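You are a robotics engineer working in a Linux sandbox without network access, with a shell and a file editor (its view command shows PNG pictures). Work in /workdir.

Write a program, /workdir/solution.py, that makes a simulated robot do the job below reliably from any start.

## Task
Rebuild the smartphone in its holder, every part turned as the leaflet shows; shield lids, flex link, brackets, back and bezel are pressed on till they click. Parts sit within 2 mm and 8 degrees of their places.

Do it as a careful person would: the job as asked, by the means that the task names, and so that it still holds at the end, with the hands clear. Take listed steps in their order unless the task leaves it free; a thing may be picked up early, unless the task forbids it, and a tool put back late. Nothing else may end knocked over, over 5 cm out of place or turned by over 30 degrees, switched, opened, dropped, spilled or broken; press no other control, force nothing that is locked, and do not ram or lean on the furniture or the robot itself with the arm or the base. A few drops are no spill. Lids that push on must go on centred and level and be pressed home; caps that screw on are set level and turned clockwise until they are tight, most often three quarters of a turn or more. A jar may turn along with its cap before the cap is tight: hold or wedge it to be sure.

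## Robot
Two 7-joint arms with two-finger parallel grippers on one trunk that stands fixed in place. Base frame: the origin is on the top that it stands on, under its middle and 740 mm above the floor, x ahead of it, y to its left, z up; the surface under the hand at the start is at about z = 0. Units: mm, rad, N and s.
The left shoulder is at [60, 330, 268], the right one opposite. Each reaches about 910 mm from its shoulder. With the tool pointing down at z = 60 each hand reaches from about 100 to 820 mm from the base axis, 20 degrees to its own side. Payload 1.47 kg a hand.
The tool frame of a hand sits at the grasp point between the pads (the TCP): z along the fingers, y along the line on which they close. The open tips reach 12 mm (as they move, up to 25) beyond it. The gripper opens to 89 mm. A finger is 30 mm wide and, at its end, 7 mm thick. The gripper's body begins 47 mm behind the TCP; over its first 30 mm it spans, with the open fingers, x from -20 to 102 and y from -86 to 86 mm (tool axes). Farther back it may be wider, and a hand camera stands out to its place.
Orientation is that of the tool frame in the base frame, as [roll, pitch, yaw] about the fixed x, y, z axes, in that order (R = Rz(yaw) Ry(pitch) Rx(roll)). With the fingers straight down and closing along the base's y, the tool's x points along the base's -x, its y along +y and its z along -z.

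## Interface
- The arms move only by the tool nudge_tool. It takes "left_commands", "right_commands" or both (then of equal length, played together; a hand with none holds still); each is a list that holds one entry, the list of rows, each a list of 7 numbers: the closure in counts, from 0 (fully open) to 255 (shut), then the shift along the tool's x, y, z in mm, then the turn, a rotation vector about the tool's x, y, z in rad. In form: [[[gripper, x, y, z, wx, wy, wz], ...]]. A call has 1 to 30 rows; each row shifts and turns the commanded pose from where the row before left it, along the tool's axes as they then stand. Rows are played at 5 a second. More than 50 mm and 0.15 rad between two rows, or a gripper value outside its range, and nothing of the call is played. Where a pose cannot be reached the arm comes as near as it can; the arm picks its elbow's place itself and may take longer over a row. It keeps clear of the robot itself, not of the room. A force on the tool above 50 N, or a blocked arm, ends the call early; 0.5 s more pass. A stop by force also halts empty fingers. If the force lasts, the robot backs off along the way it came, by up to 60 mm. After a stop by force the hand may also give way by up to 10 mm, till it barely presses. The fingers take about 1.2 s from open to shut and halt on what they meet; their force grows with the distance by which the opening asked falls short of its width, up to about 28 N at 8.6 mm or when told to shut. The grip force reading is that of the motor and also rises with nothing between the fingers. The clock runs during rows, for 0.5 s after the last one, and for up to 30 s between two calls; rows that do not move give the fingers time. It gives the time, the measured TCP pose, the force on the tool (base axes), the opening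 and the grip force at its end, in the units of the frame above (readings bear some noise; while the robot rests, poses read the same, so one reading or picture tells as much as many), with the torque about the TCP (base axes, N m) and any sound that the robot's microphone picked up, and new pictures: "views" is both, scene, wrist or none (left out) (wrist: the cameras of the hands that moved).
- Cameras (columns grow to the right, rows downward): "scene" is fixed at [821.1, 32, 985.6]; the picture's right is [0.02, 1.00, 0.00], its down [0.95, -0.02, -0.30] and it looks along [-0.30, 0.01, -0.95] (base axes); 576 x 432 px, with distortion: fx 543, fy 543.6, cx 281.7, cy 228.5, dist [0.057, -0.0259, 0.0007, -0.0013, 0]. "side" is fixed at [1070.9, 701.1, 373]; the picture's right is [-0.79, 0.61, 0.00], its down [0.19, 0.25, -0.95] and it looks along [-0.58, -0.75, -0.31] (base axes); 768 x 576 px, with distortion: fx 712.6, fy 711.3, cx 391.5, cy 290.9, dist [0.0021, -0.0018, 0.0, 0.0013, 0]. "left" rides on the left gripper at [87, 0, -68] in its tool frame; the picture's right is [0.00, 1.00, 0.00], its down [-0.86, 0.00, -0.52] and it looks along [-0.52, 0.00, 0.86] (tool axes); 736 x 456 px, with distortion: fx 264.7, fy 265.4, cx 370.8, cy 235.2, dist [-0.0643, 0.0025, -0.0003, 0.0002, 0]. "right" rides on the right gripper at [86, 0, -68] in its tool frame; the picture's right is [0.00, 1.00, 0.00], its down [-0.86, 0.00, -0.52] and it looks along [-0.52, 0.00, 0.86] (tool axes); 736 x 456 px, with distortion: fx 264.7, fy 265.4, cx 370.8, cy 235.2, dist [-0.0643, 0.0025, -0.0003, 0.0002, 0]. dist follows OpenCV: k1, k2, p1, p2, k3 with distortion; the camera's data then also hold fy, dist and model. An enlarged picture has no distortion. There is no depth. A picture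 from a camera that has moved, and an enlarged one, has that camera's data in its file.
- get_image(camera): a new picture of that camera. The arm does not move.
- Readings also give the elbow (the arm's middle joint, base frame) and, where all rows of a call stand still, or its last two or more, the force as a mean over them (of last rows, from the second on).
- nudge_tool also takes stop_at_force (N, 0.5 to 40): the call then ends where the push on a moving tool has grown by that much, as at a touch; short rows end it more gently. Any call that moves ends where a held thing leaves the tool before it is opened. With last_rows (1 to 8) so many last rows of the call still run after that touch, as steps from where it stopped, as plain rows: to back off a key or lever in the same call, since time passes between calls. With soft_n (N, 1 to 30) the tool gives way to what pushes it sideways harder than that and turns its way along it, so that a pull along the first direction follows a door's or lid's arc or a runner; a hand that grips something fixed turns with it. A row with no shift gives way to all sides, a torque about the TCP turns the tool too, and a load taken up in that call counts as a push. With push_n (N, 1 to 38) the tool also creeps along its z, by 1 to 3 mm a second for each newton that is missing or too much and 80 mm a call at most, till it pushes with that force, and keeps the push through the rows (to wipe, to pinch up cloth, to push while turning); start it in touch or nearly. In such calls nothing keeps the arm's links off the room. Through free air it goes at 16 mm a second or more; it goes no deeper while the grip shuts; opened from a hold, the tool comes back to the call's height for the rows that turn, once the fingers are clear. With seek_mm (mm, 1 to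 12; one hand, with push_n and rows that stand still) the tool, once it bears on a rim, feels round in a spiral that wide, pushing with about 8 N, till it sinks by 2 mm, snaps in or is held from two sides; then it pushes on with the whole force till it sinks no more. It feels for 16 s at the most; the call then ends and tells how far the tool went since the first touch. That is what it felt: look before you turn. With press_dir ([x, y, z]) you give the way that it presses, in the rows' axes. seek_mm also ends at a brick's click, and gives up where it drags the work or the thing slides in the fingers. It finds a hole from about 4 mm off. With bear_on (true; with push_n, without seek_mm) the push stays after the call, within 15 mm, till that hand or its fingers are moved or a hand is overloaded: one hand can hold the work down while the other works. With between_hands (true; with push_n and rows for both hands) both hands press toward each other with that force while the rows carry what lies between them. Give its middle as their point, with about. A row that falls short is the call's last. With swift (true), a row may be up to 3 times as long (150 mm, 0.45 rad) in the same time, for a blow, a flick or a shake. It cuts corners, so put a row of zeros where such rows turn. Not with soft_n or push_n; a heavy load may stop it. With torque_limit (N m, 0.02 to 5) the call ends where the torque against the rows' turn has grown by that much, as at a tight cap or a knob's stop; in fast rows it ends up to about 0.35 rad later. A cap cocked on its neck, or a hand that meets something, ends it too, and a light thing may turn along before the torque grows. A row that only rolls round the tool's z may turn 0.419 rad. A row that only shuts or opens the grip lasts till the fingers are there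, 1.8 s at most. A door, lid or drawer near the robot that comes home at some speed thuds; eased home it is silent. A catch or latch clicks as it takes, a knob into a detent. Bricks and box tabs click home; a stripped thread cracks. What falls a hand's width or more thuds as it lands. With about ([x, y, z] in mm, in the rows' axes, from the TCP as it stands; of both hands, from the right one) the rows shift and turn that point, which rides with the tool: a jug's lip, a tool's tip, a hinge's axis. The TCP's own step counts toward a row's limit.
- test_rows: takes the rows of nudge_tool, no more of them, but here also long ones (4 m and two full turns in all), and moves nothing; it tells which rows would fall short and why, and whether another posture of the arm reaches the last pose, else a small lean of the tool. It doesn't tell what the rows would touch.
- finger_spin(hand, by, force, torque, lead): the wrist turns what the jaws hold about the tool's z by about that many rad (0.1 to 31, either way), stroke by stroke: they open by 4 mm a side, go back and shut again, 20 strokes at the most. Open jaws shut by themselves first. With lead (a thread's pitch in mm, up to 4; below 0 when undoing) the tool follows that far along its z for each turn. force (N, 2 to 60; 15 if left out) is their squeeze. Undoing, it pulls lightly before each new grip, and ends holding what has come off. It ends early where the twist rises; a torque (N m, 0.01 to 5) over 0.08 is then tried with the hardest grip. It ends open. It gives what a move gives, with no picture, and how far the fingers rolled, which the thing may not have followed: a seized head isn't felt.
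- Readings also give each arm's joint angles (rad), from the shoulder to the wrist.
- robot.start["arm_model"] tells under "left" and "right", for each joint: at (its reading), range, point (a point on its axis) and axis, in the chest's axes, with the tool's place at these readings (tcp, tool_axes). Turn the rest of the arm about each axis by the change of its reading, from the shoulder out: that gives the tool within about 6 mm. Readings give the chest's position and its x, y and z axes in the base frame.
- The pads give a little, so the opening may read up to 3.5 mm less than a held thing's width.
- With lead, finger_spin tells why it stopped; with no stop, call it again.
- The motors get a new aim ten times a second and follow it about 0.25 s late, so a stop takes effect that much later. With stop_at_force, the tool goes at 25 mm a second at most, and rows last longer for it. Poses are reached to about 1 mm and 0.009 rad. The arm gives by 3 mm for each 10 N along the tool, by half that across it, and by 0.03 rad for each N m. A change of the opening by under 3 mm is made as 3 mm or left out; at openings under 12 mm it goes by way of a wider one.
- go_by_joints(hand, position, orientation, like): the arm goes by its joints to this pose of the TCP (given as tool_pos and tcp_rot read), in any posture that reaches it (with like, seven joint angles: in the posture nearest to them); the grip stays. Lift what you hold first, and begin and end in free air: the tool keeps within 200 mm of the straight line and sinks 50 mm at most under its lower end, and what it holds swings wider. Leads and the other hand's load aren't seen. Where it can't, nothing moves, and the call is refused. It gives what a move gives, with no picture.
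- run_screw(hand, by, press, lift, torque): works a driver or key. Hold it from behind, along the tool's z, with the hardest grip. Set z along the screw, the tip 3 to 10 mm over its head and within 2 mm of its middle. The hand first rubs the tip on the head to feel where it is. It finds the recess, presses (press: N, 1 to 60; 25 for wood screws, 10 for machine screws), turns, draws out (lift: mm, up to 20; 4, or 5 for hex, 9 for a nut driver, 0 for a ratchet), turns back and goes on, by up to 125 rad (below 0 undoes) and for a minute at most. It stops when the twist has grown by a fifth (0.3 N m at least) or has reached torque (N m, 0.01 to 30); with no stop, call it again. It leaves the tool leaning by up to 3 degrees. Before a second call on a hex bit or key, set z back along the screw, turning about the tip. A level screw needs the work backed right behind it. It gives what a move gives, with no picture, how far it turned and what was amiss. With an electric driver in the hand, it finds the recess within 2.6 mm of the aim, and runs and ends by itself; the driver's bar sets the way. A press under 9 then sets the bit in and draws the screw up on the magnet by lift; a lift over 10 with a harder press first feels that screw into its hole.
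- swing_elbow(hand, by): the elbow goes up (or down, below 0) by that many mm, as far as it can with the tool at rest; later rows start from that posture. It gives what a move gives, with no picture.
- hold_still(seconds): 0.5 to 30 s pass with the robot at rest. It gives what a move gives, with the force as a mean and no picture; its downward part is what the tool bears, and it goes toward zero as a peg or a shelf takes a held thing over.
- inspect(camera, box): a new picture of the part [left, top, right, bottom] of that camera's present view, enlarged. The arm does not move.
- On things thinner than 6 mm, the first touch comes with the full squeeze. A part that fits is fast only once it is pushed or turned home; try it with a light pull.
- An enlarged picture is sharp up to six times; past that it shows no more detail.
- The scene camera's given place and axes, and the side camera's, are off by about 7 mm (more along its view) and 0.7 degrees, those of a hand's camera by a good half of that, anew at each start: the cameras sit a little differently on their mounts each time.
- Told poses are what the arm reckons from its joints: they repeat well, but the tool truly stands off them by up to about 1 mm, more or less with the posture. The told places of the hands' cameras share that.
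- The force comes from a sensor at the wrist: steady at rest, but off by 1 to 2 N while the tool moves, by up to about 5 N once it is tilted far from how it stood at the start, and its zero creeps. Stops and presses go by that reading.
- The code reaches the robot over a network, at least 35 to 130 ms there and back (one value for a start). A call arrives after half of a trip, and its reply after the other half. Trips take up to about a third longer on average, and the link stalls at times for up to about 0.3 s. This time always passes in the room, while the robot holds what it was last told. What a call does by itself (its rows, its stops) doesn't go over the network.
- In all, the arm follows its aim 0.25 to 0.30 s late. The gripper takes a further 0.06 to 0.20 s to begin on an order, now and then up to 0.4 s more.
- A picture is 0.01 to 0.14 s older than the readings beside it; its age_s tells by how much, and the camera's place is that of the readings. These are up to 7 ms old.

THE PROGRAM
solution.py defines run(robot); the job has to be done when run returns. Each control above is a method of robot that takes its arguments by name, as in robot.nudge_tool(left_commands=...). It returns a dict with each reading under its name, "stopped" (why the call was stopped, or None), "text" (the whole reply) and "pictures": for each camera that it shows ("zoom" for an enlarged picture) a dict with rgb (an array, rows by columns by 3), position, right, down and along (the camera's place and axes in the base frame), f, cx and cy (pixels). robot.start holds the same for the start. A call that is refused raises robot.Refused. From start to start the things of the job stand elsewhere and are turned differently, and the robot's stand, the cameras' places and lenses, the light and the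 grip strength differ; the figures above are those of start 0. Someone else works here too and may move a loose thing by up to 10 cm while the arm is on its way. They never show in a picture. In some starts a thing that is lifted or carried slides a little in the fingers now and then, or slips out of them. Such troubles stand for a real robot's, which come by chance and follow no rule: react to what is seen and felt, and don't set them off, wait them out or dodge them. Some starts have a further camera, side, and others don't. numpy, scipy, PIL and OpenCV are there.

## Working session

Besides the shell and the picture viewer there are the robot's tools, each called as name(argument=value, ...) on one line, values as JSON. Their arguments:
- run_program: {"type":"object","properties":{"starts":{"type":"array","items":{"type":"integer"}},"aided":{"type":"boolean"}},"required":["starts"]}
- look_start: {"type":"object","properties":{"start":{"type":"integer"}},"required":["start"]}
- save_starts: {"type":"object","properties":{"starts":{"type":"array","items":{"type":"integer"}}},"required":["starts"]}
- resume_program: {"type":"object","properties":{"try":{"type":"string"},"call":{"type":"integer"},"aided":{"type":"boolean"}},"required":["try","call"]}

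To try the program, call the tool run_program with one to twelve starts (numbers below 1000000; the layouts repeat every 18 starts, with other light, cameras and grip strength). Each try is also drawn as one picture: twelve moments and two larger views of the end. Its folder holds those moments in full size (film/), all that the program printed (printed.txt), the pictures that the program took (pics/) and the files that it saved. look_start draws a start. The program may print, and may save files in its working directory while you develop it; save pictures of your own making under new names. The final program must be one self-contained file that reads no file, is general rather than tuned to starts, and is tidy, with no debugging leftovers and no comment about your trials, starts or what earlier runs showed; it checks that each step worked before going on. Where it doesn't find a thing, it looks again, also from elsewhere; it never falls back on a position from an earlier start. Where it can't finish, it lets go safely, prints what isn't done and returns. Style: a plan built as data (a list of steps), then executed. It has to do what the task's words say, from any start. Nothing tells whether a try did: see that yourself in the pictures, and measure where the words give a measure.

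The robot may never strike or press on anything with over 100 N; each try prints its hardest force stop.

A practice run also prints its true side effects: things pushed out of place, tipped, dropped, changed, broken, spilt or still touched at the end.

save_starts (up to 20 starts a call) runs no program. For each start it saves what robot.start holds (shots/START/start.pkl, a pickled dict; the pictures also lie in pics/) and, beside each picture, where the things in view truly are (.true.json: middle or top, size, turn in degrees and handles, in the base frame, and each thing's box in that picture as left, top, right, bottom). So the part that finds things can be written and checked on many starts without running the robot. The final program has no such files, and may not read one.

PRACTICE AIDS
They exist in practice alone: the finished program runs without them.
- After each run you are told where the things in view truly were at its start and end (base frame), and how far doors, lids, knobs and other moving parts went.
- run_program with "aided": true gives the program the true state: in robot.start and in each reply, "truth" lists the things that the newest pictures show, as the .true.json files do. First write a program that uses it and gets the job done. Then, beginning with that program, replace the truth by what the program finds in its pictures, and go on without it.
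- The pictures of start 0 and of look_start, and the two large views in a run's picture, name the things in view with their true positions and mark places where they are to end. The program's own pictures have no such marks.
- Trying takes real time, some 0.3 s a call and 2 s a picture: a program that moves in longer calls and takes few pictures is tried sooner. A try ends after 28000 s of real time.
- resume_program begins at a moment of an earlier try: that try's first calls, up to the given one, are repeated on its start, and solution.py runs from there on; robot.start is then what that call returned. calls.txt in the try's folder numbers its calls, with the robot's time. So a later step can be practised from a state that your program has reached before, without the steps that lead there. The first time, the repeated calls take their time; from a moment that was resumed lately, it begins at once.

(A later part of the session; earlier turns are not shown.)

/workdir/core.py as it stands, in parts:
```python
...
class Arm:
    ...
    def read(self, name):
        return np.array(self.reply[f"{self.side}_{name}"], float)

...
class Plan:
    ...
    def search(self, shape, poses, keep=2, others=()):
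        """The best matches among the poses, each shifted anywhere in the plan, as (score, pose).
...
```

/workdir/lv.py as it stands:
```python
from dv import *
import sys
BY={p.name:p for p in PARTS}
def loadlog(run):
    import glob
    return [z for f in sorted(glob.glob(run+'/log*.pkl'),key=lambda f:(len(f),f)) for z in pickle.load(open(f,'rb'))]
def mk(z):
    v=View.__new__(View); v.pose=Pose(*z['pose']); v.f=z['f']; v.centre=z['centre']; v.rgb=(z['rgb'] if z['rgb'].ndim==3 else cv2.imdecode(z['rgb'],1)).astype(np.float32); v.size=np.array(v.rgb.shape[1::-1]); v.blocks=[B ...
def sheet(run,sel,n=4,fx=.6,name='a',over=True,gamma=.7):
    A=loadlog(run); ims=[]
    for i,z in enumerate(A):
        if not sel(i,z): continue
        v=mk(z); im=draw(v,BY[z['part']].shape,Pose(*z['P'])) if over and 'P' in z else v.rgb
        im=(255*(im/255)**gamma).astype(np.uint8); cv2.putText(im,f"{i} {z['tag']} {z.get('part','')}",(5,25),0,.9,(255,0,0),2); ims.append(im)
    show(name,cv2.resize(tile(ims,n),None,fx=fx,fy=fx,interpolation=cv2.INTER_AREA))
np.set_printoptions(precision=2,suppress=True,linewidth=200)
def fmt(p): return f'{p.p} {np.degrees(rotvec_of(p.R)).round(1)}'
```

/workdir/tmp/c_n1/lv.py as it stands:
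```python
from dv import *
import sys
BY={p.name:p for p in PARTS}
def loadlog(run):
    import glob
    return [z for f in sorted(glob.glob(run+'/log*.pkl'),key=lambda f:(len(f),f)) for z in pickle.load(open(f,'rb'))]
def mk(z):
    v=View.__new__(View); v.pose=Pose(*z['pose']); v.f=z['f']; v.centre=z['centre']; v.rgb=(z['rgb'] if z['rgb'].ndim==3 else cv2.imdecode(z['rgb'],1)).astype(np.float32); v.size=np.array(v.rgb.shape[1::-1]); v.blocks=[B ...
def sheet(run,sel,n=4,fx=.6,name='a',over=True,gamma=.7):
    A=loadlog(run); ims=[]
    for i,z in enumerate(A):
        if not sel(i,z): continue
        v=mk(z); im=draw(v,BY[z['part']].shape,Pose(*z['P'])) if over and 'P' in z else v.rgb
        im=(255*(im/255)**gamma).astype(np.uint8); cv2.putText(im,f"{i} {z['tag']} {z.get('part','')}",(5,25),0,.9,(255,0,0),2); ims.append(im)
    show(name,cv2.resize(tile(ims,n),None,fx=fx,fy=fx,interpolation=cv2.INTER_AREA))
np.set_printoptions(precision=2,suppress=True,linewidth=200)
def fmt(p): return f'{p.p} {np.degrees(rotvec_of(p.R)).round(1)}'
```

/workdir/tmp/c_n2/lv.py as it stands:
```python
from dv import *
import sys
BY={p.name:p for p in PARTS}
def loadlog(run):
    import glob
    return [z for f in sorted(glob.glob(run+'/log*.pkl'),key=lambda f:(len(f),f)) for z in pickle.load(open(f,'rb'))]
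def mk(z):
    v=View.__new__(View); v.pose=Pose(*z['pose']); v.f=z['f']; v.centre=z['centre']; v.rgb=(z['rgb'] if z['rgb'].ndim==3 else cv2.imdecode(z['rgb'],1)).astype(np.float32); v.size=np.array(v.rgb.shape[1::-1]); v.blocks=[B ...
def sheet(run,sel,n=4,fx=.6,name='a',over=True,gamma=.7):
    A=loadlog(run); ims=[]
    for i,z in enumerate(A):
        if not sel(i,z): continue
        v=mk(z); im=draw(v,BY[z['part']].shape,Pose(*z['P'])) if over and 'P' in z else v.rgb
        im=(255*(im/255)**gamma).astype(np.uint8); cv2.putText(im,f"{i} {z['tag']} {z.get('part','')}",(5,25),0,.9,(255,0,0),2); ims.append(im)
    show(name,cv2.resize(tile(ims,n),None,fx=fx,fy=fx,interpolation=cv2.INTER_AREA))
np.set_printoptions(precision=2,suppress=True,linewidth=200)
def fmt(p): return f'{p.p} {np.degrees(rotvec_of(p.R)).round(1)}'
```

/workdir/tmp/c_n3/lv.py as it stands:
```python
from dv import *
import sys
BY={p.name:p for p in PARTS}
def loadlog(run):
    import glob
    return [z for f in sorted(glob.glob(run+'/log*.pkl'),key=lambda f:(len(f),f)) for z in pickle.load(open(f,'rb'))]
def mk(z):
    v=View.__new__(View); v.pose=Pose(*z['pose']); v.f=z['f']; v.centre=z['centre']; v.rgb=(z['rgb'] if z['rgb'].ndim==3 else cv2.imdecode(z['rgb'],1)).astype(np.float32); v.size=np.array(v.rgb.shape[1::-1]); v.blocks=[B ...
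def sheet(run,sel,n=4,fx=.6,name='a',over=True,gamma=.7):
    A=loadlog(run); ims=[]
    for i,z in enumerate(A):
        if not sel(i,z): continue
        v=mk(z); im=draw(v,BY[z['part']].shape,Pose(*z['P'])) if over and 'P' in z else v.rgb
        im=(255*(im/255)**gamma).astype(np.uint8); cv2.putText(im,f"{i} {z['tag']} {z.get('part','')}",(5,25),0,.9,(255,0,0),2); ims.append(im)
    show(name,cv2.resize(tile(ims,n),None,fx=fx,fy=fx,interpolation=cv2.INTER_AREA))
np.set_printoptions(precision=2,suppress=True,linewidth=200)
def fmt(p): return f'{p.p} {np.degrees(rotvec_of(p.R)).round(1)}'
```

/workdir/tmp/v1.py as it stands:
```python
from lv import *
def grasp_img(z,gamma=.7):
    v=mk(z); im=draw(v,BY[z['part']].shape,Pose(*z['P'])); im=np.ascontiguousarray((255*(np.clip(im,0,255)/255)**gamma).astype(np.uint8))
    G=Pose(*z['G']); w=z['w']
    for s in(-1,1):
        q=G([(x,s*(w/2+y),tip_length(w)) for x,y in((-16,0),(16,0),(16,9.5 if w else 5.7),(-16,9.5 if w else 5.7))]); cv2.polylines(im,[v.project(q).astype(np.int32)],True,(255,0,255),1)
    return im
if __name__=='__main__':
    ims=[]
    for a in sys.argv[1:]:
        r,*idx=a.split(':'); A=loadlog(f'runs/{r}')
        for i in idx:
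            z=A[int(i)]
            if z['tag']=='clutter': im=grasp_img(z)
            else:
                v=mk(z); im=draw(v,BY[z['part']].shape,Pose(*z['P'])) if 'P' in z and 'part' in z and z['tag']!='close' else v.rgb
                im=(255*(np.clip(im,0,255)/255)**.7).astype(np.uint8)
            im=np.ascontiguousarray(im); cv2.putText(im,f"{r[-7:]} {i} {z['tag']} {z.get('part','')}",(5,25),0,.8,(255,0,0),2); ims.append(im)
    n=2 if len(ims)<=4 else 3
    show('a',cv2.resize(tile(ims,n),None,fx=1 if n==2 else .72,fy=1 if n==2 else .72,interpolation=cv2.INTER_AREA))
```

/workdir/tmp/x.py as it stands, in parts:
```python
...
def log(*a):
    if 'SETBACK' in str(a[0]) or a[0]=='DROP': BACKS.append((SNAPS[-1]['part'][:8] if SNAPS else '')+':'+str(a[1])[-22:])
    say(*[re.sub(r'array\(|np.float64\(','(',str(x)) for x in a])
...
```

run_program(starts=[78,79,80,81,82,83,84,85,86,87,88,89])

```text
start 78: the program ran to its end; ended at 1588 s after 1257 calls; force stops 0; side effects: none; picture: runs/051_start78/film.png
truly, at the start (base frame, mm): clamped phone frame middle [490.0, -12.0, 18.0], turned 68.0 degrees; main camera middle [520.0, 98.0, 7.0], turned 126.0 degrees; wide camera middle [657.0, -156.0, 7.0], turned 38.0 degrees; front camera middle [406.0, -322.0, 7.0], turned 5.0 degrees; earpiece middle [482.0, -160.0, 7.0], turned 142.0 degrees; ringer module middle [562.0, -181.0, 7.0], turned 11.0 degrees; headphone jack middle [654.0, 366.0, 7.0], turned -23.0 degrees; vibration unit middle [348.0, 306.0, 7.0], turned -138.0 degrees; antenna module middle [625.0, -40.0, 7.0], turned 0.0 degrees; fingerprint sensor middle [544.0, -230.0, 7.0], turned -88.0 degrees; green main board middle [530.0, -170.0, 15.0], turned 90.0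 degrees; blue charging board middle [546.0, 140.0, 16.0], turned 90.0 degrees; smartphone battery middle [565.0, -270.0, 16.0], turned 90.0 degrees; large shield lid middle [610.0, -130.0, 15.0], turned 90.0 degrees; small shield lid middle [610.0, -190.0, 15.0], turned 90.0 degrees; main flex link middle [480.0, 210.0, 14.0], turned 90.0 degrees
truly, at the end (base frame, mm): clamped phone frame middle [490.0, -12.0, 18.0], turned 68.0 degrees; main camera middle [428.0, -8.0, 31.0], turned -22.0 degrees; wide camera middle [434.0, 7.0, 31.0], turned 68.0 degrees; front camera middle [438.0, 18.0, 31.0], turned 68.0 degrees; earpiece middle [443.0, 30.0, 31.0], turned 68.0 degrees; ringer module middle [536.0, -52.0, 31.0], turned -112.0 degrees; headphone jack middle [550.0, -15.0, 31.0], turned -112.0 degrees; vibration unit middle [531.0, -4.0, 31.0], turned -112.0 degrees; antenna module middle [513.0, 4.0, 31.0], turned 68.0 degrees; fingerprint sensor middle [493.0, 12.0, 31.0], turned -23.0 degrees; green main board middle [459.0, 1.0, 30.0], turned 68.0 degrees; blue charging board middle [543.0, -33.0, 31.0], turned 68.0 degrees; smartphone battery middle [502.0, -23.0, 31.0], turned 68.0 degrees; large shield lid middle [449.0, -9.0, 33.0], turned 68.0 degrees; small shield lid middle [460.0, 16.0, 33.0], turned -112.0 degrees; main flex link middle [504.0, -17.0, 33.0], turned 68.0 degrees
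The phone is rebuilt.
real | 2748 | cpu | 276 | 2 | setbacks | front ca:it is no longer there | large sh:s now the measured one

start 79: the program ran to its end; ended at 1524 s after 1203 calls; force stops 0; side effects: none; picture: runs/051_start79/film.png
truly, at the start (base frame, mm): clamped phone frame middle [485.0, 100.0, 18.0], turned 90.0 degrees; main camera middle [622.0, -48.0, 7.0], turned -103.0 degrees; wide camera middle [360.0, 144.0, 7.0], turned -90.0 degrees; front camera middle [636.0, -119.0, 7.0], turned 37.0 degrees; earpiece middle [619.0, 70.0, 7.0], turned 36.0 degrees; ringer module middle [385.0, 13.0, 7.0], turned -21.0 degrees; headphone jack middle [688.0, 181.0, 3.0], turned 167.0 degrees; vibration unit middle [358.0, 357.0, 7.0], turned 177.0 degrees; antenna module middle [467.0, -4.0, 7.0], turned 104.0 degrees; fingerprint sensor middle [408.0, -133.0, 7.0], turned -37.0 degrees; green main board middle [530.0, -70.0, 15.0], turned 90.0 degrees; blue charging board middle [546.0, 240.0, 16.0], turned 90.0 degrees; smartphone battery middle [565.0, -170.0, 16.0], turned 90.0 degrees; large shield lid middle [610.0, -30.0, 15.0], turned 89.0 degrees; small shield lid middle [610.0, -90.0, 15.0], turned 90.0 degrees; main flex link middle [480.0, 310.0, 14.0], turned 90.0 degrees
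truly, at the end (base frame, mm): clamped phone frame middle [483.0, 100.0, 18.0], turned 90.0 degrees; main camera middle [424.0, 80.0, 31.0], turned 180.0 degrees; wide camera middle [424.0, 96.0, 31.0], turned -90.0 degrees; front camera middle [424.0, 108.0, 31.0], turned 90.0 degrees; earpiece middle [424.0, 121.0, 31.0], turned 90.0 degrees; ringer module middle [540.0, 80.0, 31.0], turned 90.0 degrees; headphone jack middle [540.0, 119.0, 31.0], turned -90.0 degrees; vibration unit middle [518.0, 123.0, 31.0], turned 90.0 degrees; antenna module middle [497.0, 123.0, 31.0], turned 90.0 degrees; fingerprint sensor middle [477.0, 123.0, 31.0], turned 180.0 degrees; green main board middle [449.0, 100.0, 30.0], turned 90.0 degrees; blue charging board middle [540.0, 100.0, 31.0], turned 90.0 degrees; smartphone battery middle [498.0, 94.0, 31.0], turned 90.0 degrees; large shield lid middle [444.0, 87.0, 33.0], turned 90.0 degrees; small shield lid middle [444.0, 114.0, 33.0], turned 90.0 degrees; main flex link middle [497.0, 100.0, 33.0], turned 91.0 degrees
The phone is rebuilt.
real | 2674 | cpu | 243 | 1 | setbacks | vibratio:it is no longer there

start 80: the program ran to its end; ended at 1705 s after 1311 calls; force stops 0; side effects: none; picture: runs/051_start80/film.png
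truly, at the start (base frame, mm): clamped phone frame middle [561.0, -38.0, 18.0], turned -94.0 degrees; main camera middle [363.0, 25.0, 7.0], turned 139.0 degrees; wide camera middle [403.0, -128.0, 7.0], turned -18.0 degrees; front camera middle [477.0, -310.0, 7.0], turned 20.0 degrees; earpiece middle [346.0, -167.0, 7.0], turned 1.0 degrees; ringer module middle [631.0, 381.0, 7.0], turned 128.0 degrees; headphone jack middle [672.0, 146.0, 6.0], turned -132.0 degrees; vibration unit middle [362.0, 289.0, 7.0], turned -124.0 degrees; antenna module middle [363.0, -11.0, 7.0], turned 6.0 degrees; fingerprint sensor middle [579.0, -228.0, 7.0], turned -107.0 degrees; green main board middle [530.0, -170.0, 15.0], turned 90.0 degrees; blue charging board middle [546.0, 140.0, 16.0], turned 90.0 degrees; smartphone battery middle [565.0, -270.0, 16.0], turned 90.0 degrees; large shield lid middle [610.0, -130.0, 15.0], turned 90.0 degrees; small shield lid middle [610.0, -190.0, 15.0], turned 90.0 degrees; main flex link middle [480.0, 210.0, 14.0], turned 90.0 degrees
truly, at the end (base frame, mm): clamped phone frame middle [561.0, -38.0, 18.0], turned -94.0 degrees; main camera middle [621.0, -23.0, 31.0], turned 176.0 degrees; wide camera middle [620.0, -38.0, 31.0], turned 86.0 degrees; front camera middle [619.0, -51.0, 31.0], turned 86.0 degrees; earpiece middle [619.0, -63.0, 31.0], turned -95.0 degrees; ringer module middle [506.0, -14.0, 31.0], turned 86.0 degrees; headphone jack middle [503.0, -54.0, 31.0], turned 86.0 degrees; vibration unit middle [524.0, -59.0, 31.0], turned 86.0 degrees; antenna module middle [545.0, -60.0, 31.0], turned 86.0 degrees; fingerprint sensor middle [566.0, -62.0, 31.0], turned 176.0 degrees; green main board middle [595.0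, -41.0, 30.0], turned -94.0 degrees; blue charging board middle [504.0, -34.0, 31.0], turned -95.0 degrees; smartphone battery middle [546.0, -31.0, 31.0], turned -94.0 degrees; large shield lid middle [601.0, -28.0, 33.0], turned 86.0 degrees; small shield lid middle [599.0, -55.0, 33.0], turned -95.0 degrees; main flex link middle [546.0, -37.0, 33.0], turned 85.0 degrees
The phone is rebuilt.
real | 2838 | cpu | 319 | 4 | setbacks | front ca:s now the measured one | wide cam:it is no longer there | small sh:s now the measured one | small sh:s now the measured one

start 81: the program ran to its end; ended at 1573 s after 1163 calls; force stops 0; side effects: none; picture: runs/051_start81/film.png
truly, at the start (base frame, mm): clamped phone frame middle [488.0, -64.0, 18.0], turned 89.0 degrees; main camera middle [406.0, 84.0, 7.0], turned -129.0 degrees; wide camera middle [658.0, -252.0, 7.0], turned -163.0 degrees; front camera middle [473.0, -326.0, 7.0], turned 134.0 degrees; earpiece middle [676.0, -23.0, 6.0], turned -126.0 degrees; ringer module middle [365.0, 83.0, 7.0], turned 144.0 degrees; headphone jack middle [618.0, -27.0, 7.0], turned -122.0 degrees; vibration unit middle [348.0, 266.0, 7.0], turned -39.0 degrees; antenna module middle [571.0, -196.0, 7.0], turned -123.0 degrees; fingerprint sensor middle [481.0, -219.0, 7.0], turned 110.0 degrees; green main board middle [530.0, -170.0, 15.0], turned 90.0 degrees; blue charging board middle [546.0, 140.0, 16.0], turned 90.0 degrees; smartphone battery middle [565.0, -270.0, 16.0], turned 90.0 degrees; large shield lid middle [610.0, -130.0, 15.0], turned 90.0 degrees; small shield lid middle [610.0, -190.0, 15.0], turned 90.0 degrees; main flex link middle [480.0, 210.0, 14.0], turned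 90.0 degrees
truly, at the end (base frame, mm): clamped phone frame middle [488.0, -63.0, 18.0], turned 88.0 degrees; main camera middle [429.0, -81.0, 31.0], turned -92.0 degrees; wide camera middle [429.0, -66.0, 31.0], turned -91.0 degrees; front camera middle [430.0, -53.0, 31.0], turned -92.0 degrees; earpiece middle [430.0, -41.0, 31.0], turned 88.0 degrees; ringer module middle [545.0, -85.0, 31.0], turned 88.0 degrees; headphone jack middle [545.0, -46.0, 31.0], turned -92.0 degrees; vibration unit middle [523.0, -42.0, 31.0], turned -92.0 degrees; antenna module middle [503.0, -41.0, 31.0], turned 88.0 degrees; fingerprint sensor middle [483.0, -40.0, 31.0], turned 88.0 degrees; green main board middle [454.0, -62.0, 30.0], turned 88.0 degrees; blue charging board middle [545.0, -65.0, 31.0], turned 88.0 degrees; smartphone battery middle [503.0, -70.0, 31.0], turned 88.0 degrees; large shield lid middle [449.0, -75.0, 33.0], turned 88.0 degrees; small shield lid middle [449.0, -48.0, 33.0], turned 89.0 degrees; main flex link middle [503.0, -64.0, 33.0], turned 87.0 degrees
The phone is rebuilt.
real | 2702 | cpu | 332 | 1 | setbacks | headphon:it is no longer there

start 82: the program ran to its end; ended at 1677 s after 1216 calls; force stops 0; side effects: none; picture: runs/051_start82/film.png
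truly, at the start (base frame, mm): clamped phone frame middle [494.0, 21.0, 18.0], turned -102.0 degrees; main camera middle [653.0, -275.0, 7.0], turned -164.0 degrees; wide camera middle [443.0, -116.0, 7.0], turned -147.0 degrees; front camera middle [621.0, -251.0, 7.0], turned 160.0 degrees; earpiece middle [640.0, -112.0, 7.0], turned 136.0 degrees; ringer module middle [630.0, 18.0, 7.0], turned 137.0 degrees; headphone jack middle [371.0, 82.0, 7.0], turned -159.0 degrees; vibration unit middle [640.0, 260.0, 7.0], turned -41.0 degrees; antenna module middle [440.0, -154.0, 7.0], turned 167.0 degrees; fingerprint sensor middle [515.0, -307.0, 7.0], turned 149.0 degrees; green main board middle [530.0, -170.0, 15.0], turned 90.0 degrees; blue charging board middle [546.0, 140.0, 16.0], turned 90.0 degrees; smartphone battery middle [565.0, -270.0, 16.0], turned 90.0 degrees; large shield lid middle [610.0, -130.0, 15.0], turned 90.0 degrees; small shield lid middle [610.0, -190.0, 15.0], turned 90.0 degrees; main flex link middle [480.0, 210.0, 14.0], turned 90.0 degrees
truly, at the end (base frame, mm): clamped phone frame middle [493.0, 21.0, 18.0], turned -102.0 degrees; main camera middle [555.0, 28.0, 31.0], turned 78.0 degrees; wide camera middle [552.0, 13.0, 31.0], turned -103.0 degrees; front camera middle [550.0, 1.0, 31.0], turned -103.0 degrees; earpiece middle [547.0, -11.0, 31.0], turned -102.0 degrees; ringer module middle [442.0, 52.0, 31.0], turned 78.0 degrees; headphone jack middle [434.0, 14.0, 31.0], turned -102.0 degrees; vibration unit middle [455.0, 5.0, 31.0], turned 78.0 degrees; antenna module middle [475.0, 1.0, 31.0], turned -102.0 degrees; fingerprint sensor middle [495.0, -3.0, 31.0], turned 168.0 degrees; green main board middle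 [526.0, 14.0, 30.0], turned -102.0 degrees; blue charging board middle [438.0, 33.0, 31.0], turned -102.0 degrees; smartphone battery middle [480.0, 30.0, 31.0], turned -102.0 degrees; large shield lid middle [534.0, 25.0, 33.0], turned 78.0 degrees; small shield lid middle [529.0, -1.0, 33.0], turned 78.0 degrees; main flex link middle [479.0, 24.0, 33.0], turned 77.0 degrees
The phone is rebuilt.
real | 2893 | cpu | 302 | 4 | setbacks | earpiece:it is no longer there | main cam:s now the measured one | main cam: fingers met something | bezel:s now the measured one

start 83: the program ran to its end; ended at 1635 s after 1237 calls; force stops 0; side effects: none; picture: runs/051_start83/film.png
truly, at the start (base frame, mm): clamped phone frame middle [500.0, 116.0, 18.0], turned 85.0 degrees; main camera middle [673.0, -23.0, 6.0], turned -48.0 degrees; wide camera middle [647.0, -99.0, 7.0], turned 135.0 degrees; front camera middle [508.0, -132.0, 7.0], turned 117.0 degrees; earpiece middle [350.0, 137.0, 7.0], turned 143.0 degrees; ringer module middle [659.0, 85.0, 7.0], turned 86.0 degrees; headphone jack middle [365.0, 267.0, 7.0], turned 167.0 degrees; vibration unit middle [353.0, 354.0, 7.0], turned -60.0 degrees; antenna module middle [503.0, -77.0, 7.0], turned -18.0 degrees; fingerprint sensor middle [443.0, -241.0, 7.0], turned -111.0 degrees; green main board middle [530.0, -70.0, 15.0], turned 90.0 degrees; blue charging board middle [546.0, 240.0, 16.0], turned 90.0 degrees; smartphone battery middle [565.0, -170.0, 16.0], turned 90.0 degrees; large shield lid middle [610.0, -30.0, 15.0], turned 90.0 degrees; small shield lid middle [610.0, -90.0, 15.0], turned 90.0 degrees; main flex link middle [480.0, 310.0, 14.0], turned 90.0 degrees
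truly, at the end (base frame, mm): clamped phone frame middle [500.0, 116.0, 18.0], turned 85.0 degrees; main camera middle [440.0, 101.0, 31.0], turned 85.0 degrees; wide camera middle [441.0, 116.0, 31.0], turned -95.0 degrees; front camera middle [442.0, 129.0, 31.0], turned 84.0 degrees; earpiece middle [443.0, 141.0, 31.0], turned -94.0 degrees; ringer module middle [555.0, 91.0, 31.0], turned 85.0 degrees; headphone jack middle [559.0, 130.0, 31.0], turned -94.0 degrees; vibration unit middle [537.0, 136.0, 31.0], turned 85.0 degrees; antenna module middle [517.0, 137.0, 31.0], turned 86.0 degrees; fingerprint sensor middle [496.0, 139.0, 31.0], turned -95.0 degrees; green main board middle [466.0, 118.0, 30.0], turned 85.0 degrees; blue charging board middle [558.0, 111.0, 31.0], turned 85.0 degrees; smartphone battery middle [514.0, 109.0, 31.0], turned 85.0 degrees; large shield lid middle [460.0, 106.0, 33.0], turned 85.0 degrees; small shield lid middle [462.0, 133.0, 33.0], turned 85.0 degrees; main flex link middle [515.0, 115.0, 33.0], turned 86.0 degrees
The phone is rebuilt.
real | 2704 | cpu | 270 | 3 | setbacks | wide cam:it is no longer there | wide cam:s now the measured one | bezel:s now the measured one

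start 84: the program ran to its end; ended at 1865 s after 1298 calls; force stops 0; side effects: none; picture: runs/051_start84/film.png
truly, at the start (base frame, mm): clamped phone frame middle [500.0, 79.0, 18.0], turned 84.0 degrees; main camera middle [501.0, -155.0, 7.0], turned -77.0 degrees; wide camera middle [580.0, -142.0, 7.0], turned -31.0 degrees; front camera middle [456.0, -289.0, 7.0], turned -168.0 degrees; earpiece middle [301.0, 146.0, 7.0], turned 79.0 degrees; ringer module middle [401.0, -78.0, 11.0], turned 27.0 degrees; headphone jack middle [549.0, 440.0, 7.0], turned 6.0 degrees; vibration unit middle [534.0, 258.0, 7.0], turned -170.0 degrees; antenna module middle [317.0, -51.0, 7.0], turned -62.0 degrees; fingerprint sensor middle [381.0, -238.0, 7.0], turned -91.0 degrees; green main board middle [480.0, -120.0, 15.0], turned 90.0 degrees; blue charging board middle [496.0, 190.0, 16.0], turned 90.0 degrees; smartphone battery middle [515.0, -220.0, 16.0], turned 90.0 degrees; large shield lid middle [560.0, -80.0, 15.0], turned 90.0 degrees; small shield lid middle [560.0, -140.0, 15.0], turned 90.0 degrees; main flex link middle [430.0, 260.0, 14.0], turned 90.0 degrees
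truly, at the end (base frame, mm): clamped phone frame middle [500.0, 79.0, 18.0], turned 84.0 degrees; main camera middle [439.0, 66.0, 31.0], turned 84.0 degrees; wide camera middle [441.0, 81.0, 31.0], turned -96.0 degrees; front camera middle [442.0, 93.0, 31.0], turned -96.0 degrees; earpiece middle [443.0, 106.0, 31.0], turned 84.0 degrees; ringer module middle [554.0, 53.0, 31.0], turned 84.0 degrees; headphone jack middle [559.0, 92.0, 31.0], turned -96.0 degrees; vibration unit middle [537.0, 98.0, 31.0], turned -96.0 degrees; antenna module middle [517.0, 100.0, 31.0], turned 84.0 degrees; fingerprint sensor middle [496.0, 102.0, 31.0], turned -6.0 degrees; green main board middle [466.0, 83.0, 30.0], turned 84.0 degrees; blue charging board middle [557.0, 73.0, 31.0], turned 84.0 degrees; smartphone battery middle [514.0, 71.0, 31.0], turned 84.0 degrees; large shield lid middle [459.0, 71.0, 33.0], turned 84.0 degrees; small shield lid middle [462.0, 97.0, 33.0], turned 84.0 degrees; main flex link middle [514.0, 77.0, 33.0], turned 83.0 degrees
The phone is rebuilt.
real | 3206 | cpu | 551 | 0 | setbacks

start 85: the program ran to its end; ended at 1742 s after 1253 calls; force stops 0; side effects: none; picture: runs/051_start85/film.png
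truly, at the start (base frame, mm): clamped phone frame middle [485.0, 0.0, 18.0], turned 90.0 degrees; main camera middle [669.0, -69.0, 7.0], turned 79.0 degrees; wide camera middle [407.0, -88.0, 7.0], turned -14.0 degrees; front camera middle [546.0, -225.0, 7.0], turned 119.0 degrees; earpiece middle [344.0, -259.0, 7.0], turned -45.0 degrees; ringer module middle [653.0, 4.0, 7.0], turned 118.0 degrees; headphone jack middle [613.0, 102.0, 7.0], turned 128.0 degrees; vibration unit middle [576.0, 298.0, 7.0], turned 25.0 degrees; antenna module middle [329.0, -316.0, 3.0], turned 173.0 degrees; fingerprint sensor middle [603.0, -224.0, 7.0], turned -64.0 degrees; green main board middle [530.0, -170.0, 15.0], turned 90.0 degrees; blue charging board middle [546.0, 140.0, 16.0], turned 90.0 degrees; smartphone battery middle [565.0, -270.0, 16.0], turned 90.0 degrees; large shield lid middle [610.0, -130.0, 15.0], turned 90.0 degrees; small shield lid middle [610.0, -190.0, 15.0], turned 90.0 degrees; main flex link middle [480.0, 210.0, 14.0], turned 90.0 degrees
truly, at the end (base frame, mm): clamped phone frame middle [485.0, 0.0, 18.0], turned 90.0 degrees; main camera middle [426.0, -20.0, 31.0], turned -90.0 degrees; wide camera middle [426.0, -5.0, 31.0], turned 90.0 degrees; front camera middle [426.0, 8.0, 31.0], turned 90.0 degrees; earpiece middle [426.0, 21.0, 31.0], turned 90.0 degrees; ringer module middle [542.0, -20.0, 31.0], turned -90.0 degrees; headphone jack middle [542.0, 19.0, 31.0], turned 90.0 degrees; vibration unit middle [520.0, 23.0, 31.0], turned -90.0 degrees; antenna module middle [499.0, 23.0, 31.0], turned -90.0 degrees; fingerprint sensor middle [479.0, 23.0, 31.0], turned 180.0 degrees; green main board middle [451.0, -1.0,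 30.0], turned 90.0 degrees; blue charging board middle [542.0, -1.0, 31.0], turned 90.0 degrees; smartphone battery middle [500.0, -6.0, 31.0], turned 90.0 degrees; large shield lid middle [446.0, -14.0, 33.0], turned 90.0 degrees; small shield lid middle [446.0, 13.0, 33.0], turned 90.0 degrees; main flex link middle [499.0, 0.0, 33.0], turned 90.0 degrees
The phone is rebuilt.
real | 2857 | cpu | 304 | 5 | setbacks | wide cam:it is no longer there | vibratio: fingers met something | fingerpr:s now the measured one | back:s now the measured one | back:s now the measured one

start 86: the program ran to its end; ended at 3152 s after 1431 calls; force stops 0; side effects: handset buzzer on the floor; picture: runs/051_start86/film.png
truly, at the start (base frame, mm): clamped phone frame middle [485.0, 50.0, 18.0], turned 90.0 degrees; main camera middle [615.0, 153.0, 7.0], turned -120.0 degrees; wide camera middle [366.0, -117.0, 7.0], turned -113.0 degrees; front camera middle [439.0, -290.0, 7.0], turned 159.0 degrees; earpiece middle [355.0, 235.0, 7.0], turned 171.0 degrees; ringer module middle [683.0, 85.0, 3.0], turned -54.0 degrees; headphone jack middle [336.0, 350.0, 5.0], turned -53.0 degrees; vibration unit middle [562.0, 394.0, 7.0], turned -152.0 degrees; antenna module middle [353.0, -178.0, 7.0], turned -13.0 degrees; fingerprint sensor middle [419.0, -242.0, 7.0], turned -170.0 degrees; green main board middle [530.0, -120.0, 15.0], turned 90.0 degrees; blue charging board middle [546.0, 190.0, 16.0], turned 90.0 degrees; smartphone battery middle [565.0, -220.0, 16.0], turned 90.0 degrees; large shield lid middle [610.0, -80.0, 15.0], turned 90.0 degrees; small shield lid middle [610.0, -140.0, 15.0], turned 90.0 degrees; main flex link middle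 [480.0, 260.0, 14.0], turned 90.0 degrees
truly, at the end (base frame, mm): clamped phone frame middle [485.0, 50.0, 18.0], turned 90.0 degrees; main camera middle [426.0, 30.0, 31.0], turned -90.0 degrees; wide camera middle [426.0, 45.0, 31.0], turned -179.0 degrees; front camera middle [426.0, 58.0, 31.0], turned -89.0 degrees; earpiece middle [426.0, 70.0, 31.0], turned 90.0 degrees; ringer module middle [1244.0, 547.0, -737.0], turned 125.0 degrees; headphone jack middle [542.0, 69.0, 31.0], turned -90.0 degrees; vibration unit middle [562.0, 394.0, 7.0], turned -152.0 degrees; antenna module middle [353.0, -178.0, 7.0], turned -13.0 degrees; fingerprint sensor middle [419.0, -242.0, 7.0], turned -170.0 degrees; green main board middle [530.0, -120.0, 15.0], turned 90.0 degrees; blue charging board middle [542.0, 50.0, 31.0], turned 90.0 degrees; smartphone battery middle [565.0, -220.0, 16.0], turned 90.0 degrees; large shield lid middle [610.0, -80.0, 15.0], turned 90.0 degrees; small shield lid middle [610.0, -140.0, 15.0], turned 90.0 degrees; main flex link middle [480.0, 260.0, 14.0], turned 90.0 degrees
Could not fit the ringer: it was not found.
Not done: fit the ringer; check the parts in the frame; fit the vibration unit; fit the antenna; fit the fingerprint sensor; fit the main board; fit the battery; fit the small shield lid; fit the large shield lid; fit the flex link; fit the black bracket; fit the silver bracket; fit the back; fit the bezel
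real | 4695 | cpu | 1533 | 4 | setbacks | front ca:s now the measured one | front ca: fingers met something | ringer:s now the measured one | ringer:it was not found

start 87: the program ran to its end; ended at 1472 s after 1171 calls; force stops 0; side effects: none; picture: runs/051_start87/film.png
truly, at the start (base frame, mm): clamped phone frame middle [485.0, 100.0, 18.0], turned 90.0 degrees; main camera middle [421.0, -7.0, 7.0], turned -31.0 degrees; wide camera middle [602.0, 117.0, 7.0], turned 107.0 degrees; front camera middle [437.0, -121.0, 7.0], turned -32.0 degrees; earpiece middle [366.0, 85.0, 7.0], turned -83.0 degrees; ringer module middle [508.0, 292.0, 7.0], turned -98.0 degrees; headphone jack middle [660.0, 85.0, 7.0], turned -122.0 degrees; vibration unit middle [496.0, 356.0, 7.0], turned 75.0 degrees; antenna module middle [354.0, -80.0, 7.0], turned 27.0 degrees; fingerprint sensor middle [584.0, -120.0, 7.0], turned -121.0 degrees; green main board middle [530.0, -70.0, 15.0], turned 90.0 degrees; blue charging board middle [546.0, 240.0, 16.0], turned 90.0 degrees; smartphone battery middle [565.0, -170.0, 16.0], turned 90.0 degrees; large shield lid middle [610.0, -30.0, 15.0], turned 90.0 degrees; small shield lid middle [610.0, -90.0, 15.0], turned 90.0 degrees; main flex link middle [480.0, 310.0, 14.0], turned 90.0 degrees
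truly, at the end (base frame, mm): clamped phone frame middle [485.0, 100.0, 18.0], turned 90.0 degrees; main camera middle [426.0, 80.0, 31.0], turned 1.0 degrees; wide camera middle [426.0, 95.0, 31.0], turned -1.0 degrees; front camera middle [426.0, 108.0, 31.0], turned -90.0 degrees; earpiece middle [426.0, 120.0, 31.0], turned -89.0 degrees; ringer module middle [542.0, 80.0, 31.0], turned -89.0 degrees; headphone jack middle [542.0, 119.0, 31.0], turned 89.0 degrees; vibration unit middle [520.0, 123.0, 31.0], turned 90.0 degrees; antenna module middle [500.0, 123.0, 31.0], turned 90.0 degrees; fingerprint sensor middle [479.0, 123.0, 31.0], turned -90.0 degrees; green main board middle [451.0, 99.0, 30.0], turned 90.0 degrees; blue charging board middle [542.0, 100.0, 31.0], turned 90.0 degrees; smartphone battery middle [500.0, 94.0, 31.0], turned 90.0 degrees; large shield lid middle [446.0, 86.0, 33.0], turned 90.0 degrees; small shield lid middle [446.0, 113.0, 33.0], turned 90.0 degrees; main flex link middle [500.0, 100.0, 33.0], turned 90.0 degrees
The phone is rebuilt.
real | 2529 | cpu | 223 | 1 | setbacks | main boa:s now the measured one

start 88: the program ran to its end; ended at 2021 s after 1368 calls; force stops 0; side effects: none; picture: runs/051_start88/film.png
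truly, at the start (base frame, mm): clamped phone frame middle [485.0, 150.0, 18.0], turned 90.0 degrees; main camera middle [359.0, 50.0, 7.0], turned 89.0 degrees; wide camera middle [644.0, 86.0, 7.0], turned 101.0 degrees; front camera middle [488.0, -149.0, 7.0], turned 76.0 degrees; earpiece middle [630.0, -32.0, 7.0], turned -165.0 degrees; ringer module middle [603.0, 236.0, 7.0], turned 125.0 degrees; headphone jack middle [664.0, 314.0, 7.0], turned 16.0 degrees; vibration unit middle [439.0, 369.0, 9.0], turned 108.0 degrees; antenna module middle [373.0, 15.0, 7.0], turned 142.0 degrees; fingerprint sensor middle [383.0, -128.0, 7.0], turned 106.0 degrees; green main board middle [530.0, -20.0, 15.0], turned 90.0 degrees; blue charging board middle [546.0, 290.0, 16.0], turned 90.0 degrees; smartphone battery middle [565.0, -120.0, 16.0], turned 90.0 degrees; large shield lid middle [610.0, 20.0, 15.0], turned 90.0 degrees; small shield lid middle [610.0, -40.0, 15.0], turned 90.0 degrees; main flex link middle [480.0, 360.0, 14.0], turned 90.0 degrees
truly, at the end (base frame, mm): clamped phone frame middle [485.0, 150.0, 18.0], turned 90.0 degrees; main camera middle [426.0, 130.0, 31.0], turned 1.0 degrees; wide camera middle [427.0, 145.0, 31.0], turned -90.0 degrees; front camera middle [426.0, 158.0, 31.0], turned 90.0 degrees; earpiece middle [427.0, 170.0, 31.0], turned -89.0 degrees; ringer module middle [543.0, 130.0, 31.0], turned -91.0 degrees; headphone jack middle [543.0, 169.0, 31.0], turned 90.0 degrees; vibration unit middle [520.0, 173.0, 31.0], turned -91.0 degrees; antenna module middle [500.0, 173.0, 31.0], turned 90.0 degrees; fingerprint sensor middle [480.0, 173.0, 31.0], turned 90.0 degrees; green main board middle [451.0, 150.0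, 30.0], turned 90.0 degrees; blue charging board middle [543.0, 150.0, 31.0], turned 90.0 degrees; smartphone battery middle [501.0, 144.0, 31.0], turned 90.0 degrees; large shield lid middle [446.0, 137.0, 33.0], turned -90.0 degrees; small shield lid middle [446.0, 164.0, 33.0], turned 90.0 degrees; main flex link middle [500.0, 150.0, 33.0], turned 91.0 degrees
The phone is rebuilt.
real | 3325 | cpu | 565 | 2 | setbacks | headphon:s now the measured one | vibratio:it is no longer there

start 89: the program ran to its end; ended at 1442 s after 1106 calls; force stops 0; side effects: none; picture: runs/051_start89/film.png
truly, at the start (base frame, mm): clamped phone frame middle [522.0, 80.0, 18.0], turned -96.0 degrees; main camera middle [350.0, 195.0, 7.0], turned 180.0 degrees; wide camera middle [350.0, 100.0, 7.0], turned -178.0 degrees; front camera middle [504.0, -183.0, 7.0], turned -104.0 degrees; earpiece middle [648.0, 146.0, 7.0], turned -19.0 degrees; ringer module middle [657.0, 494.0, 7.0], turned 139.0 degrees; headphone jack middle [512.0, 248.0, 7.0], turned 12.0 degrees; vibration unit middle [375.0, 308.0, 7.0], turned -69.0 degrees; antenna module middle [472.0, 179.0, 7.0], turned 104.0 degrees; fingerprint sensor middle [405.0, -197.0, 7.0], turned -36.0 degrees; green main board middle [530.0, -70.0, 15.0], turned 90.0 degrees; blue charging board middle [546.0, 240.0, 16.0], turned 90.0 degrees; smartphone battery middle [565.0, -170.0, 16.0], turned 90.0 degrees; large shield lid middle [610.0, -30.0, 15.0], turned 90.0 degrees; small shield lid middle [610.0, -90.0, 15.0], turned 90.0 degrees; main flex link middle [480.0, 310.0, 14.0], turned 90.0 degrees
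truly, at the end (base frame, mm): clamped phone frame middle [522.0, 80.0, 18.0], turned -96.0 degrees; main camera middle [583.0, 94.0, 31.0], turned -96.0 degrees; wide camera middle [581.0, 78.0, 31.0], turned 84.0 degrees; front camera middle [580.0, 66.0, 31.0], turned -94.0 degrees; earpiece middle [579.0, 53.0, 31.0], turned 84.0 degrees; ringer module middle [467.0, 105.0, 31.0], turned -96.0 degrees; headphone jack middle [463.0, 67.0, 31.0], turned 85.0 degrees; vibration unit middle [485.0, 61.0, 31.0], turned -96.0 degrees; antenna module middle [506.0, 58.0, 31.0], turned 84.0 degrees; fingerprint sensor middle [526.0, 56.0, 31.0], turned -6.0 degrees; green main board middle [556.0, 76.0, 30.0], turned -96.0 degrees; blue charging board middle [465.0, 86.0, 31.0], turned -96.0 degrees; smartphone battery middle [508.0, 87.0, 31.0], turned -96.0 degrees; large shield lid middle [562.0, 89.0, 33.0], turned 84.0 degrees; small shield lid middle [559.0, 62.0, 33.0], turned 84.0 degrees; main flex link middle [508.0, 81.0, 33.0], turned 84.0 degrees
The phone is rebuilt.
real | 2373 | cpu | 195 | 1 | setbacks | wide cam:it is no longer there
```

```bash
cd /workdir; grep -n "== ringer" runs/051_start86/log.txt; sed -n '/== ringer/,$p' runs/051_start86/log.txt | cut -c1-240 | head -24
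```

```text
266:== ringer 749.9
277:== ringer 775.6
== ringer 749.9
[131][132]  close ringer [681.94  84.73   5.45] [('ringer', ([683.66,  84.92,   2.79]), 0, (0.86), 0.0)]
 choose left costs [1.96, 12.74] 1.66 w 13.0 tool [ 3.34  4.71 25.61] [160.   82.3   0.1] seat False lift 0.0 0.0 tips False
[133][134]  refit [-0.26 -0.02  0.  ] 0.94
  touch True 0.27 [ 0.  -0.1  2.4]
  depth error 0.38
  shut 20.0 20.8 [-0.2  0.   2.6]
 aside 7.38 [634.2   87.15  29.43] [176.4 -35.7   0. ] [-0.  0. -0.]
      TEXT 772.1 stopped (left hand): the held thing left the tool; the commanded pose is now the measured one
SETBACK the left arm was stopped: stopped (left hand): the held thing left the tool; the commanded pose is now the measured one
      TEXT 773.4 heard: thud
== ringer 775.6
[135]comb [653.95  86.47   4.25] [(([582.,  51.,  35.]), 140, (0.78), 0.0), (([582.,  51.,  35.]), 140, (0.77), 0.0), (([577.,  49.,  19.]), 69, (0.76), 0.0), (([577.,  49.,  18.]), 111, (0.75), 0.0), (([575.,  50.,  21.]), 145, (0.72), 0.0
[136][137][138]  close ringer [581.83  51.18  34.62] [('ringer', ([573.45,  39.72,  22.1 ]), 180, (0.12), 0.0)]
[139][140][141]  close ringer [571.51  48.96  19.69] [('ringer', ([573.47,  62.65,  20.13]), 135, (0.09), 0.0)]
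[142]comb [653.95  86.47   4.25] [(([581.,  53.,  35.]), 131, (0.81), 0.0), (([577.,  49.,  19.]), 118, (0.73), 0.0), (([575.,  49.,  21.]), 35, (0.66), 0.0), (([576.,  49.,  21.]), 35, (0.64), 0.0), (([581.,  53.,  33.]), 37, (0.61), 0.0)]
[143][144][145]  close ringer [581.23  53.33  34.97] [('ringer', ([573.58,  39.6 ,  25.78]), 180, (0.11), 0.0)]
[146]survey 86.46668789504493 59 [('silver br', ([465., 190.]), (0.89)), ('black bra', ([401., 190.]), (0.83)), ('ringer', ([603., 191.]), (0.32))]
[151][152][153]  close ringer [545.19 187.91   9.16] [('large shi', ([545.7 , 188.35,   4.91]), 180, (0.38), (0.0)), ('ringer', ([543.95, 202.12,  11.73]), 75, (0.06), 0.0)]
[154]comb [485.26  49.97   4.25] [(([424.,  73.,  35.]), 157, (0.67), 0.0), (([428.,  72.,  35.]), 114, (0.62), 0.0), (([427.,  70.,  38.]), 55, (0.57), 0.0), (([427.,  70.,  38.]), 54, (0.56), 0.0), (([477.,  74.,  20.]), 128, (0.55), 0.0)
[155][156][157]  close ringer [424.38  72.62  34.79] [('ringer', ([421.69,  73.45,  28.64]), 180, (0.14), 0.0)]
[158][159][160]  close ringer [477.09  73.7   20.28] [('ringer', ([480.08,  71.56,  28.97]), 106, (0.1), 0.0)]
[161][162][163]  close ringer [428.01  31.43  35.91] [('ringer', ([426.42,  31.04,  34.88]), 159, (0.35), 0.0)]
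[164][165][166]  close ringer [541.07  29.79  34.81] [('ringer', ([542.16,  29.43,  33.11]), 180, (0.25), 0.0)]
```

```bash
cd /workdir && ls -l --time-style=full-iso runs/051_start*/film.png | awk '{print $6,$7,$9}' | sort | tail -2; diff -r src old/src_0730 && echo same-src; cat final.sh; sh final.sh; python -c "import solution; print('imports')"; grep -c "" solution.py; grep -n "DEV\|pickle\|open(\|log(\|keep(" solution.py; head -30 solution.py; cp solution.py old/tidy_0730.py
```

```text
1970-01-01 00:00:00.000000000 runs/051_start88/film.png
1970-01-01 00:00:00.000000000 runs/051_start89/film.png
same-src
# final.sh: the tidy build, without the lines marked DEV
cd /workdir; cat src/[a-y]_*.py | grep -v '# DEV$' > solution.py; python -c "import solution"; cp solution.py old/final_$(date +%H%M).py
imports
2449
439:    return np.log((rgb[:, ::2] + 8) / (rgb[:, 1:2] + 8)) - NEUTRAL
"""Rebuild the smartphone in its holder, step by step as the leaflet shows."""
import copy
import itertools
from contextlib import suppress
from dataclasses import dataclass, replace
from functools import cached_property, partial

import cv2
import numpy as np
from scipy.spatial.transform import Rotation


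class Setback(Exception):
    """A step did not work and may be tried anew."""


# ---------------------------------------------------------------- geometry

X, Y, Z = np.eye(3)


def unit(v):
    return v / np.maximum(np.linalg.norm(v, axis=-1, keepdims=True), 1e-12)


def turn(rotvec):
    return cv2.Rodrigues(np.asarray(rotvec, float))[0]


def rotvec_of(R):
```

run_program(starts=[90])

```text
start 90: the program ran to its end; ended at 1734 s after 1348 calls; force stops 0; side effects: none; picture: runs/052_start90/film.png
truly, at the start (base frame, mm): clamped phone frame middle [576.0, 9.0, 18.0], turned 94.0 degrees; main camera middle [452.0, 124.0, 7.0], turned -127.0 degrees; wide camera middle [397.0, 40.0, 7.0], turned 41.0 degrees; front camera middle [495.0, -181.0, 7.0], turned -97.0 degrees; earpiece middle [403.0, 88.0, 7.0], turned 114.0 degrees; ringer module middle [663.0, 93.0, 7.0], turned -157.0 degrees; headphone jack middle [626.0, 398.0, 7.0], turned -155.0 degrees; vibration unit middle [598.0, 278.0, 7.0], turned 146.0 degrees; antenna module middle [422.0, -35.0, 7.0], turned -162.0 degrees; fingerprint sensor middle [584.0, -274.0, 7.0], turned -153.0 degrees; green main board middle [530.0, -120.0, 15.0], turned 90.0 degrees; blue charging board middle [546.0, 190.0, 16.0], turned 90.0 degrees; smartphone battery middle [565.0, -220.0, 16.0], turned 90.0 degrees; large shield lid middle [610.0, -80.0, 15.0], turned 90.0 degrees; small shield lid middle [610.0, -140.0, 15.0], turned 90.0 degrees; main flex link middle [480.0, 260.0, 14.0], turned 90.0 degrees
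truly, at the end (base frame, mm): clamped phone frame middle [576.0, 9.0, 18.0], turned 94.0 degrees; main camera middle [519.0, -15.0, 31.0], turned -87.0 degrees; wide camera middle [518.0, 0.0, 31.0], turned -86.0 degrees; front camera middle [517.0, 13.0, 31.0], turned 94.0 degrees; earpiece middle [516.0, 25.0, 31.0], turned 94.0 degrees; ringer module middle [634.0, -7.0, 31.0], turned 95.0 degrees; headphone jack middle [632.0, 31.0, 31.0], turned -86.0 degrees; vibration unit middle [609.0, 34.0, 31.0], turned -86.0 degrees; antenna module middle [589.0, 33.0, 31.0], turned -86.0 degrees; fingerprint sensor middle [569.0, 32.0, 31.0], turned -86.0 degrees; green main board middle [542.0, 6.0, 30.0], turned 94.0 degrees; blue charging board middle [633.0, 13.0, 31.0], turned 94.0 degrees; smartphone battery middle [592.0, 4.0, 31.0], turned 94.0 degrees; large shield lid middle [538.0, -7.0, 33.0], turned 94.0 degrees; small shield lid middle [536.0, 20.0, 33.0], turned 94.0 degrees; main flex link middle [591.0, 10.0, 33.0], turned 94.0 degrees
The phone is rebuilt.
```

```bash
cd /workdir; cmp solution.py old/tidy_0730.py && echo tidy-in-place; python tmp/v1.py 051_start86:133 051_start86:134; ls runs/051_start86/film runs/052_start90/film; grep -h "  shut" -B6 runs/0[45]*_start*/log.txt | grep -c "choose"
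```

```text
tidy-in-place
runs/051_start86/film:
00_0s.png
01_73s.png
02_130s.png
03_270s.png
04_422s.png
05_750s.png
06_971s.png
07_1356s.png
08_1682s.png
09_2339s.png
10_2740s.png
11_3152s.png

runs/052_start90/film:
00_0s.png
01_46s.png
02_108s.png
03_173s.png
04_281s.png
05_428s.png
06_588s.png
07_762s.png
08_937s.png
09_1162s.png
10_1432s.png
11_1734s.png
1383
```

View /workdir/tmp/a.png

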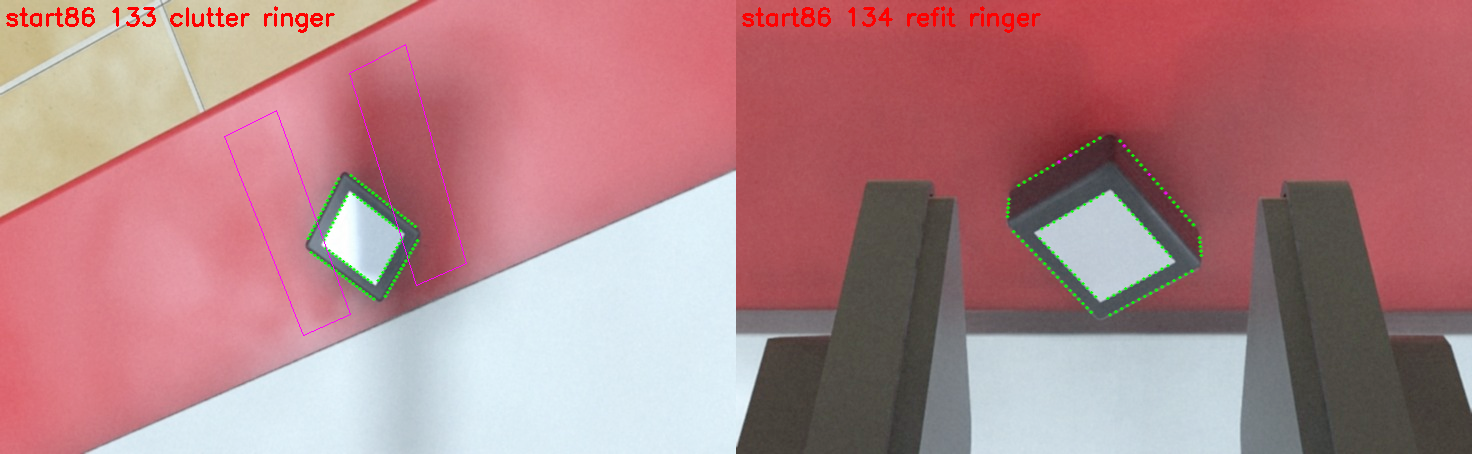

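```bash
cd /workdir && cat > tmp/corner.py <<'E'
import glob,re
rows=[]
for f in sorted(glob.glob('runs/0[345]*_start*/log.txt')):
    T=open(f).read()
    for ep in T.split('== ')[1:]:
        m=re.search(r' choose \w+ costs .*?\] ([\d.]+) w ([\d.]+) tool (\[.*?\]) (\[.*?\]) seat (\w+) .* tips (\w+)',ep); s=re.search(r'  shut ([\d.]+) ([\d.]+)',ep)
        if m and s:
            rows.append((f[5:-8],ep.split('\n')[0],float(m[1]),float(m[2]),float(s[1]),float(s[2]),m[5]=='True',m[6]=='True','left the tool' in ep or 'slipped' in ep or 'lost it' in ep,'DROP' in ep,'thud' in ep))
import collections
C=collections.defaultdict(lambda:[0,0])
for r in rows:
    if r[9]: continue
    k=('seat' if r[6] else 'tips' if r[7] else 'rough', 'wide' if r[4]>r[3]+1.5 else 'flat')
    C[k][0]+=1; C[k][1]+=r[8]
    if k[1]=='wide': print(*r)
print(dict(C))
E
python tmp/corner.py | cut -c1-150 | tail -50; grep -l thud runs/0[45]*/log.txt | wc -l; grep -c thud runs/0[45]*/log.txt | grep -v ":0" | tr '\n' ' '
```

```text
040_start11 earpiece 280.2 5.1 5.0 9.7 19.4 False False False False False
040_start11 main camera 1305.6 1.51 14.0 19.6 22.3 False False False False False
040_start5 antenna 2392.5 2.1 8.0 21.1 27.9 False False False False False
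041_start65 main camera 612.9 1.51 14.0 19.5 21.2 False False False False False
044_start61 wide camera 1417.3 4.88 12.0 16.4 18.0 False False False False False
046_start10 flex link 815.0 0.51 11.0 18.4 0.3 False True True False False
049_start68 ringer 623.8 1.66 13.0 19.9 22.0 False False False False False
049_start73 antenna 702.8 2.05 8.0 21.7 28.3 False False False False False
051_start84 main camera 373.5 1.54 14.0 19.4 22.4 False False False False False
051_start86 ringer 749.9 1.66 13.0 20.0 20.8 False False True False True
{('seat', 'flat'): [1008, 49], ('tips', 'flat'): [266, 61], ('rough', 'flat'): [177, 5], ('rough', 'wide'): [9, 1], ('tips', 'wide'): [1, 1]}
3
runs/040_start11/log.txt:1 runs/047_start16/log.txt:1 runs/051_start86/log.txt:1 
```

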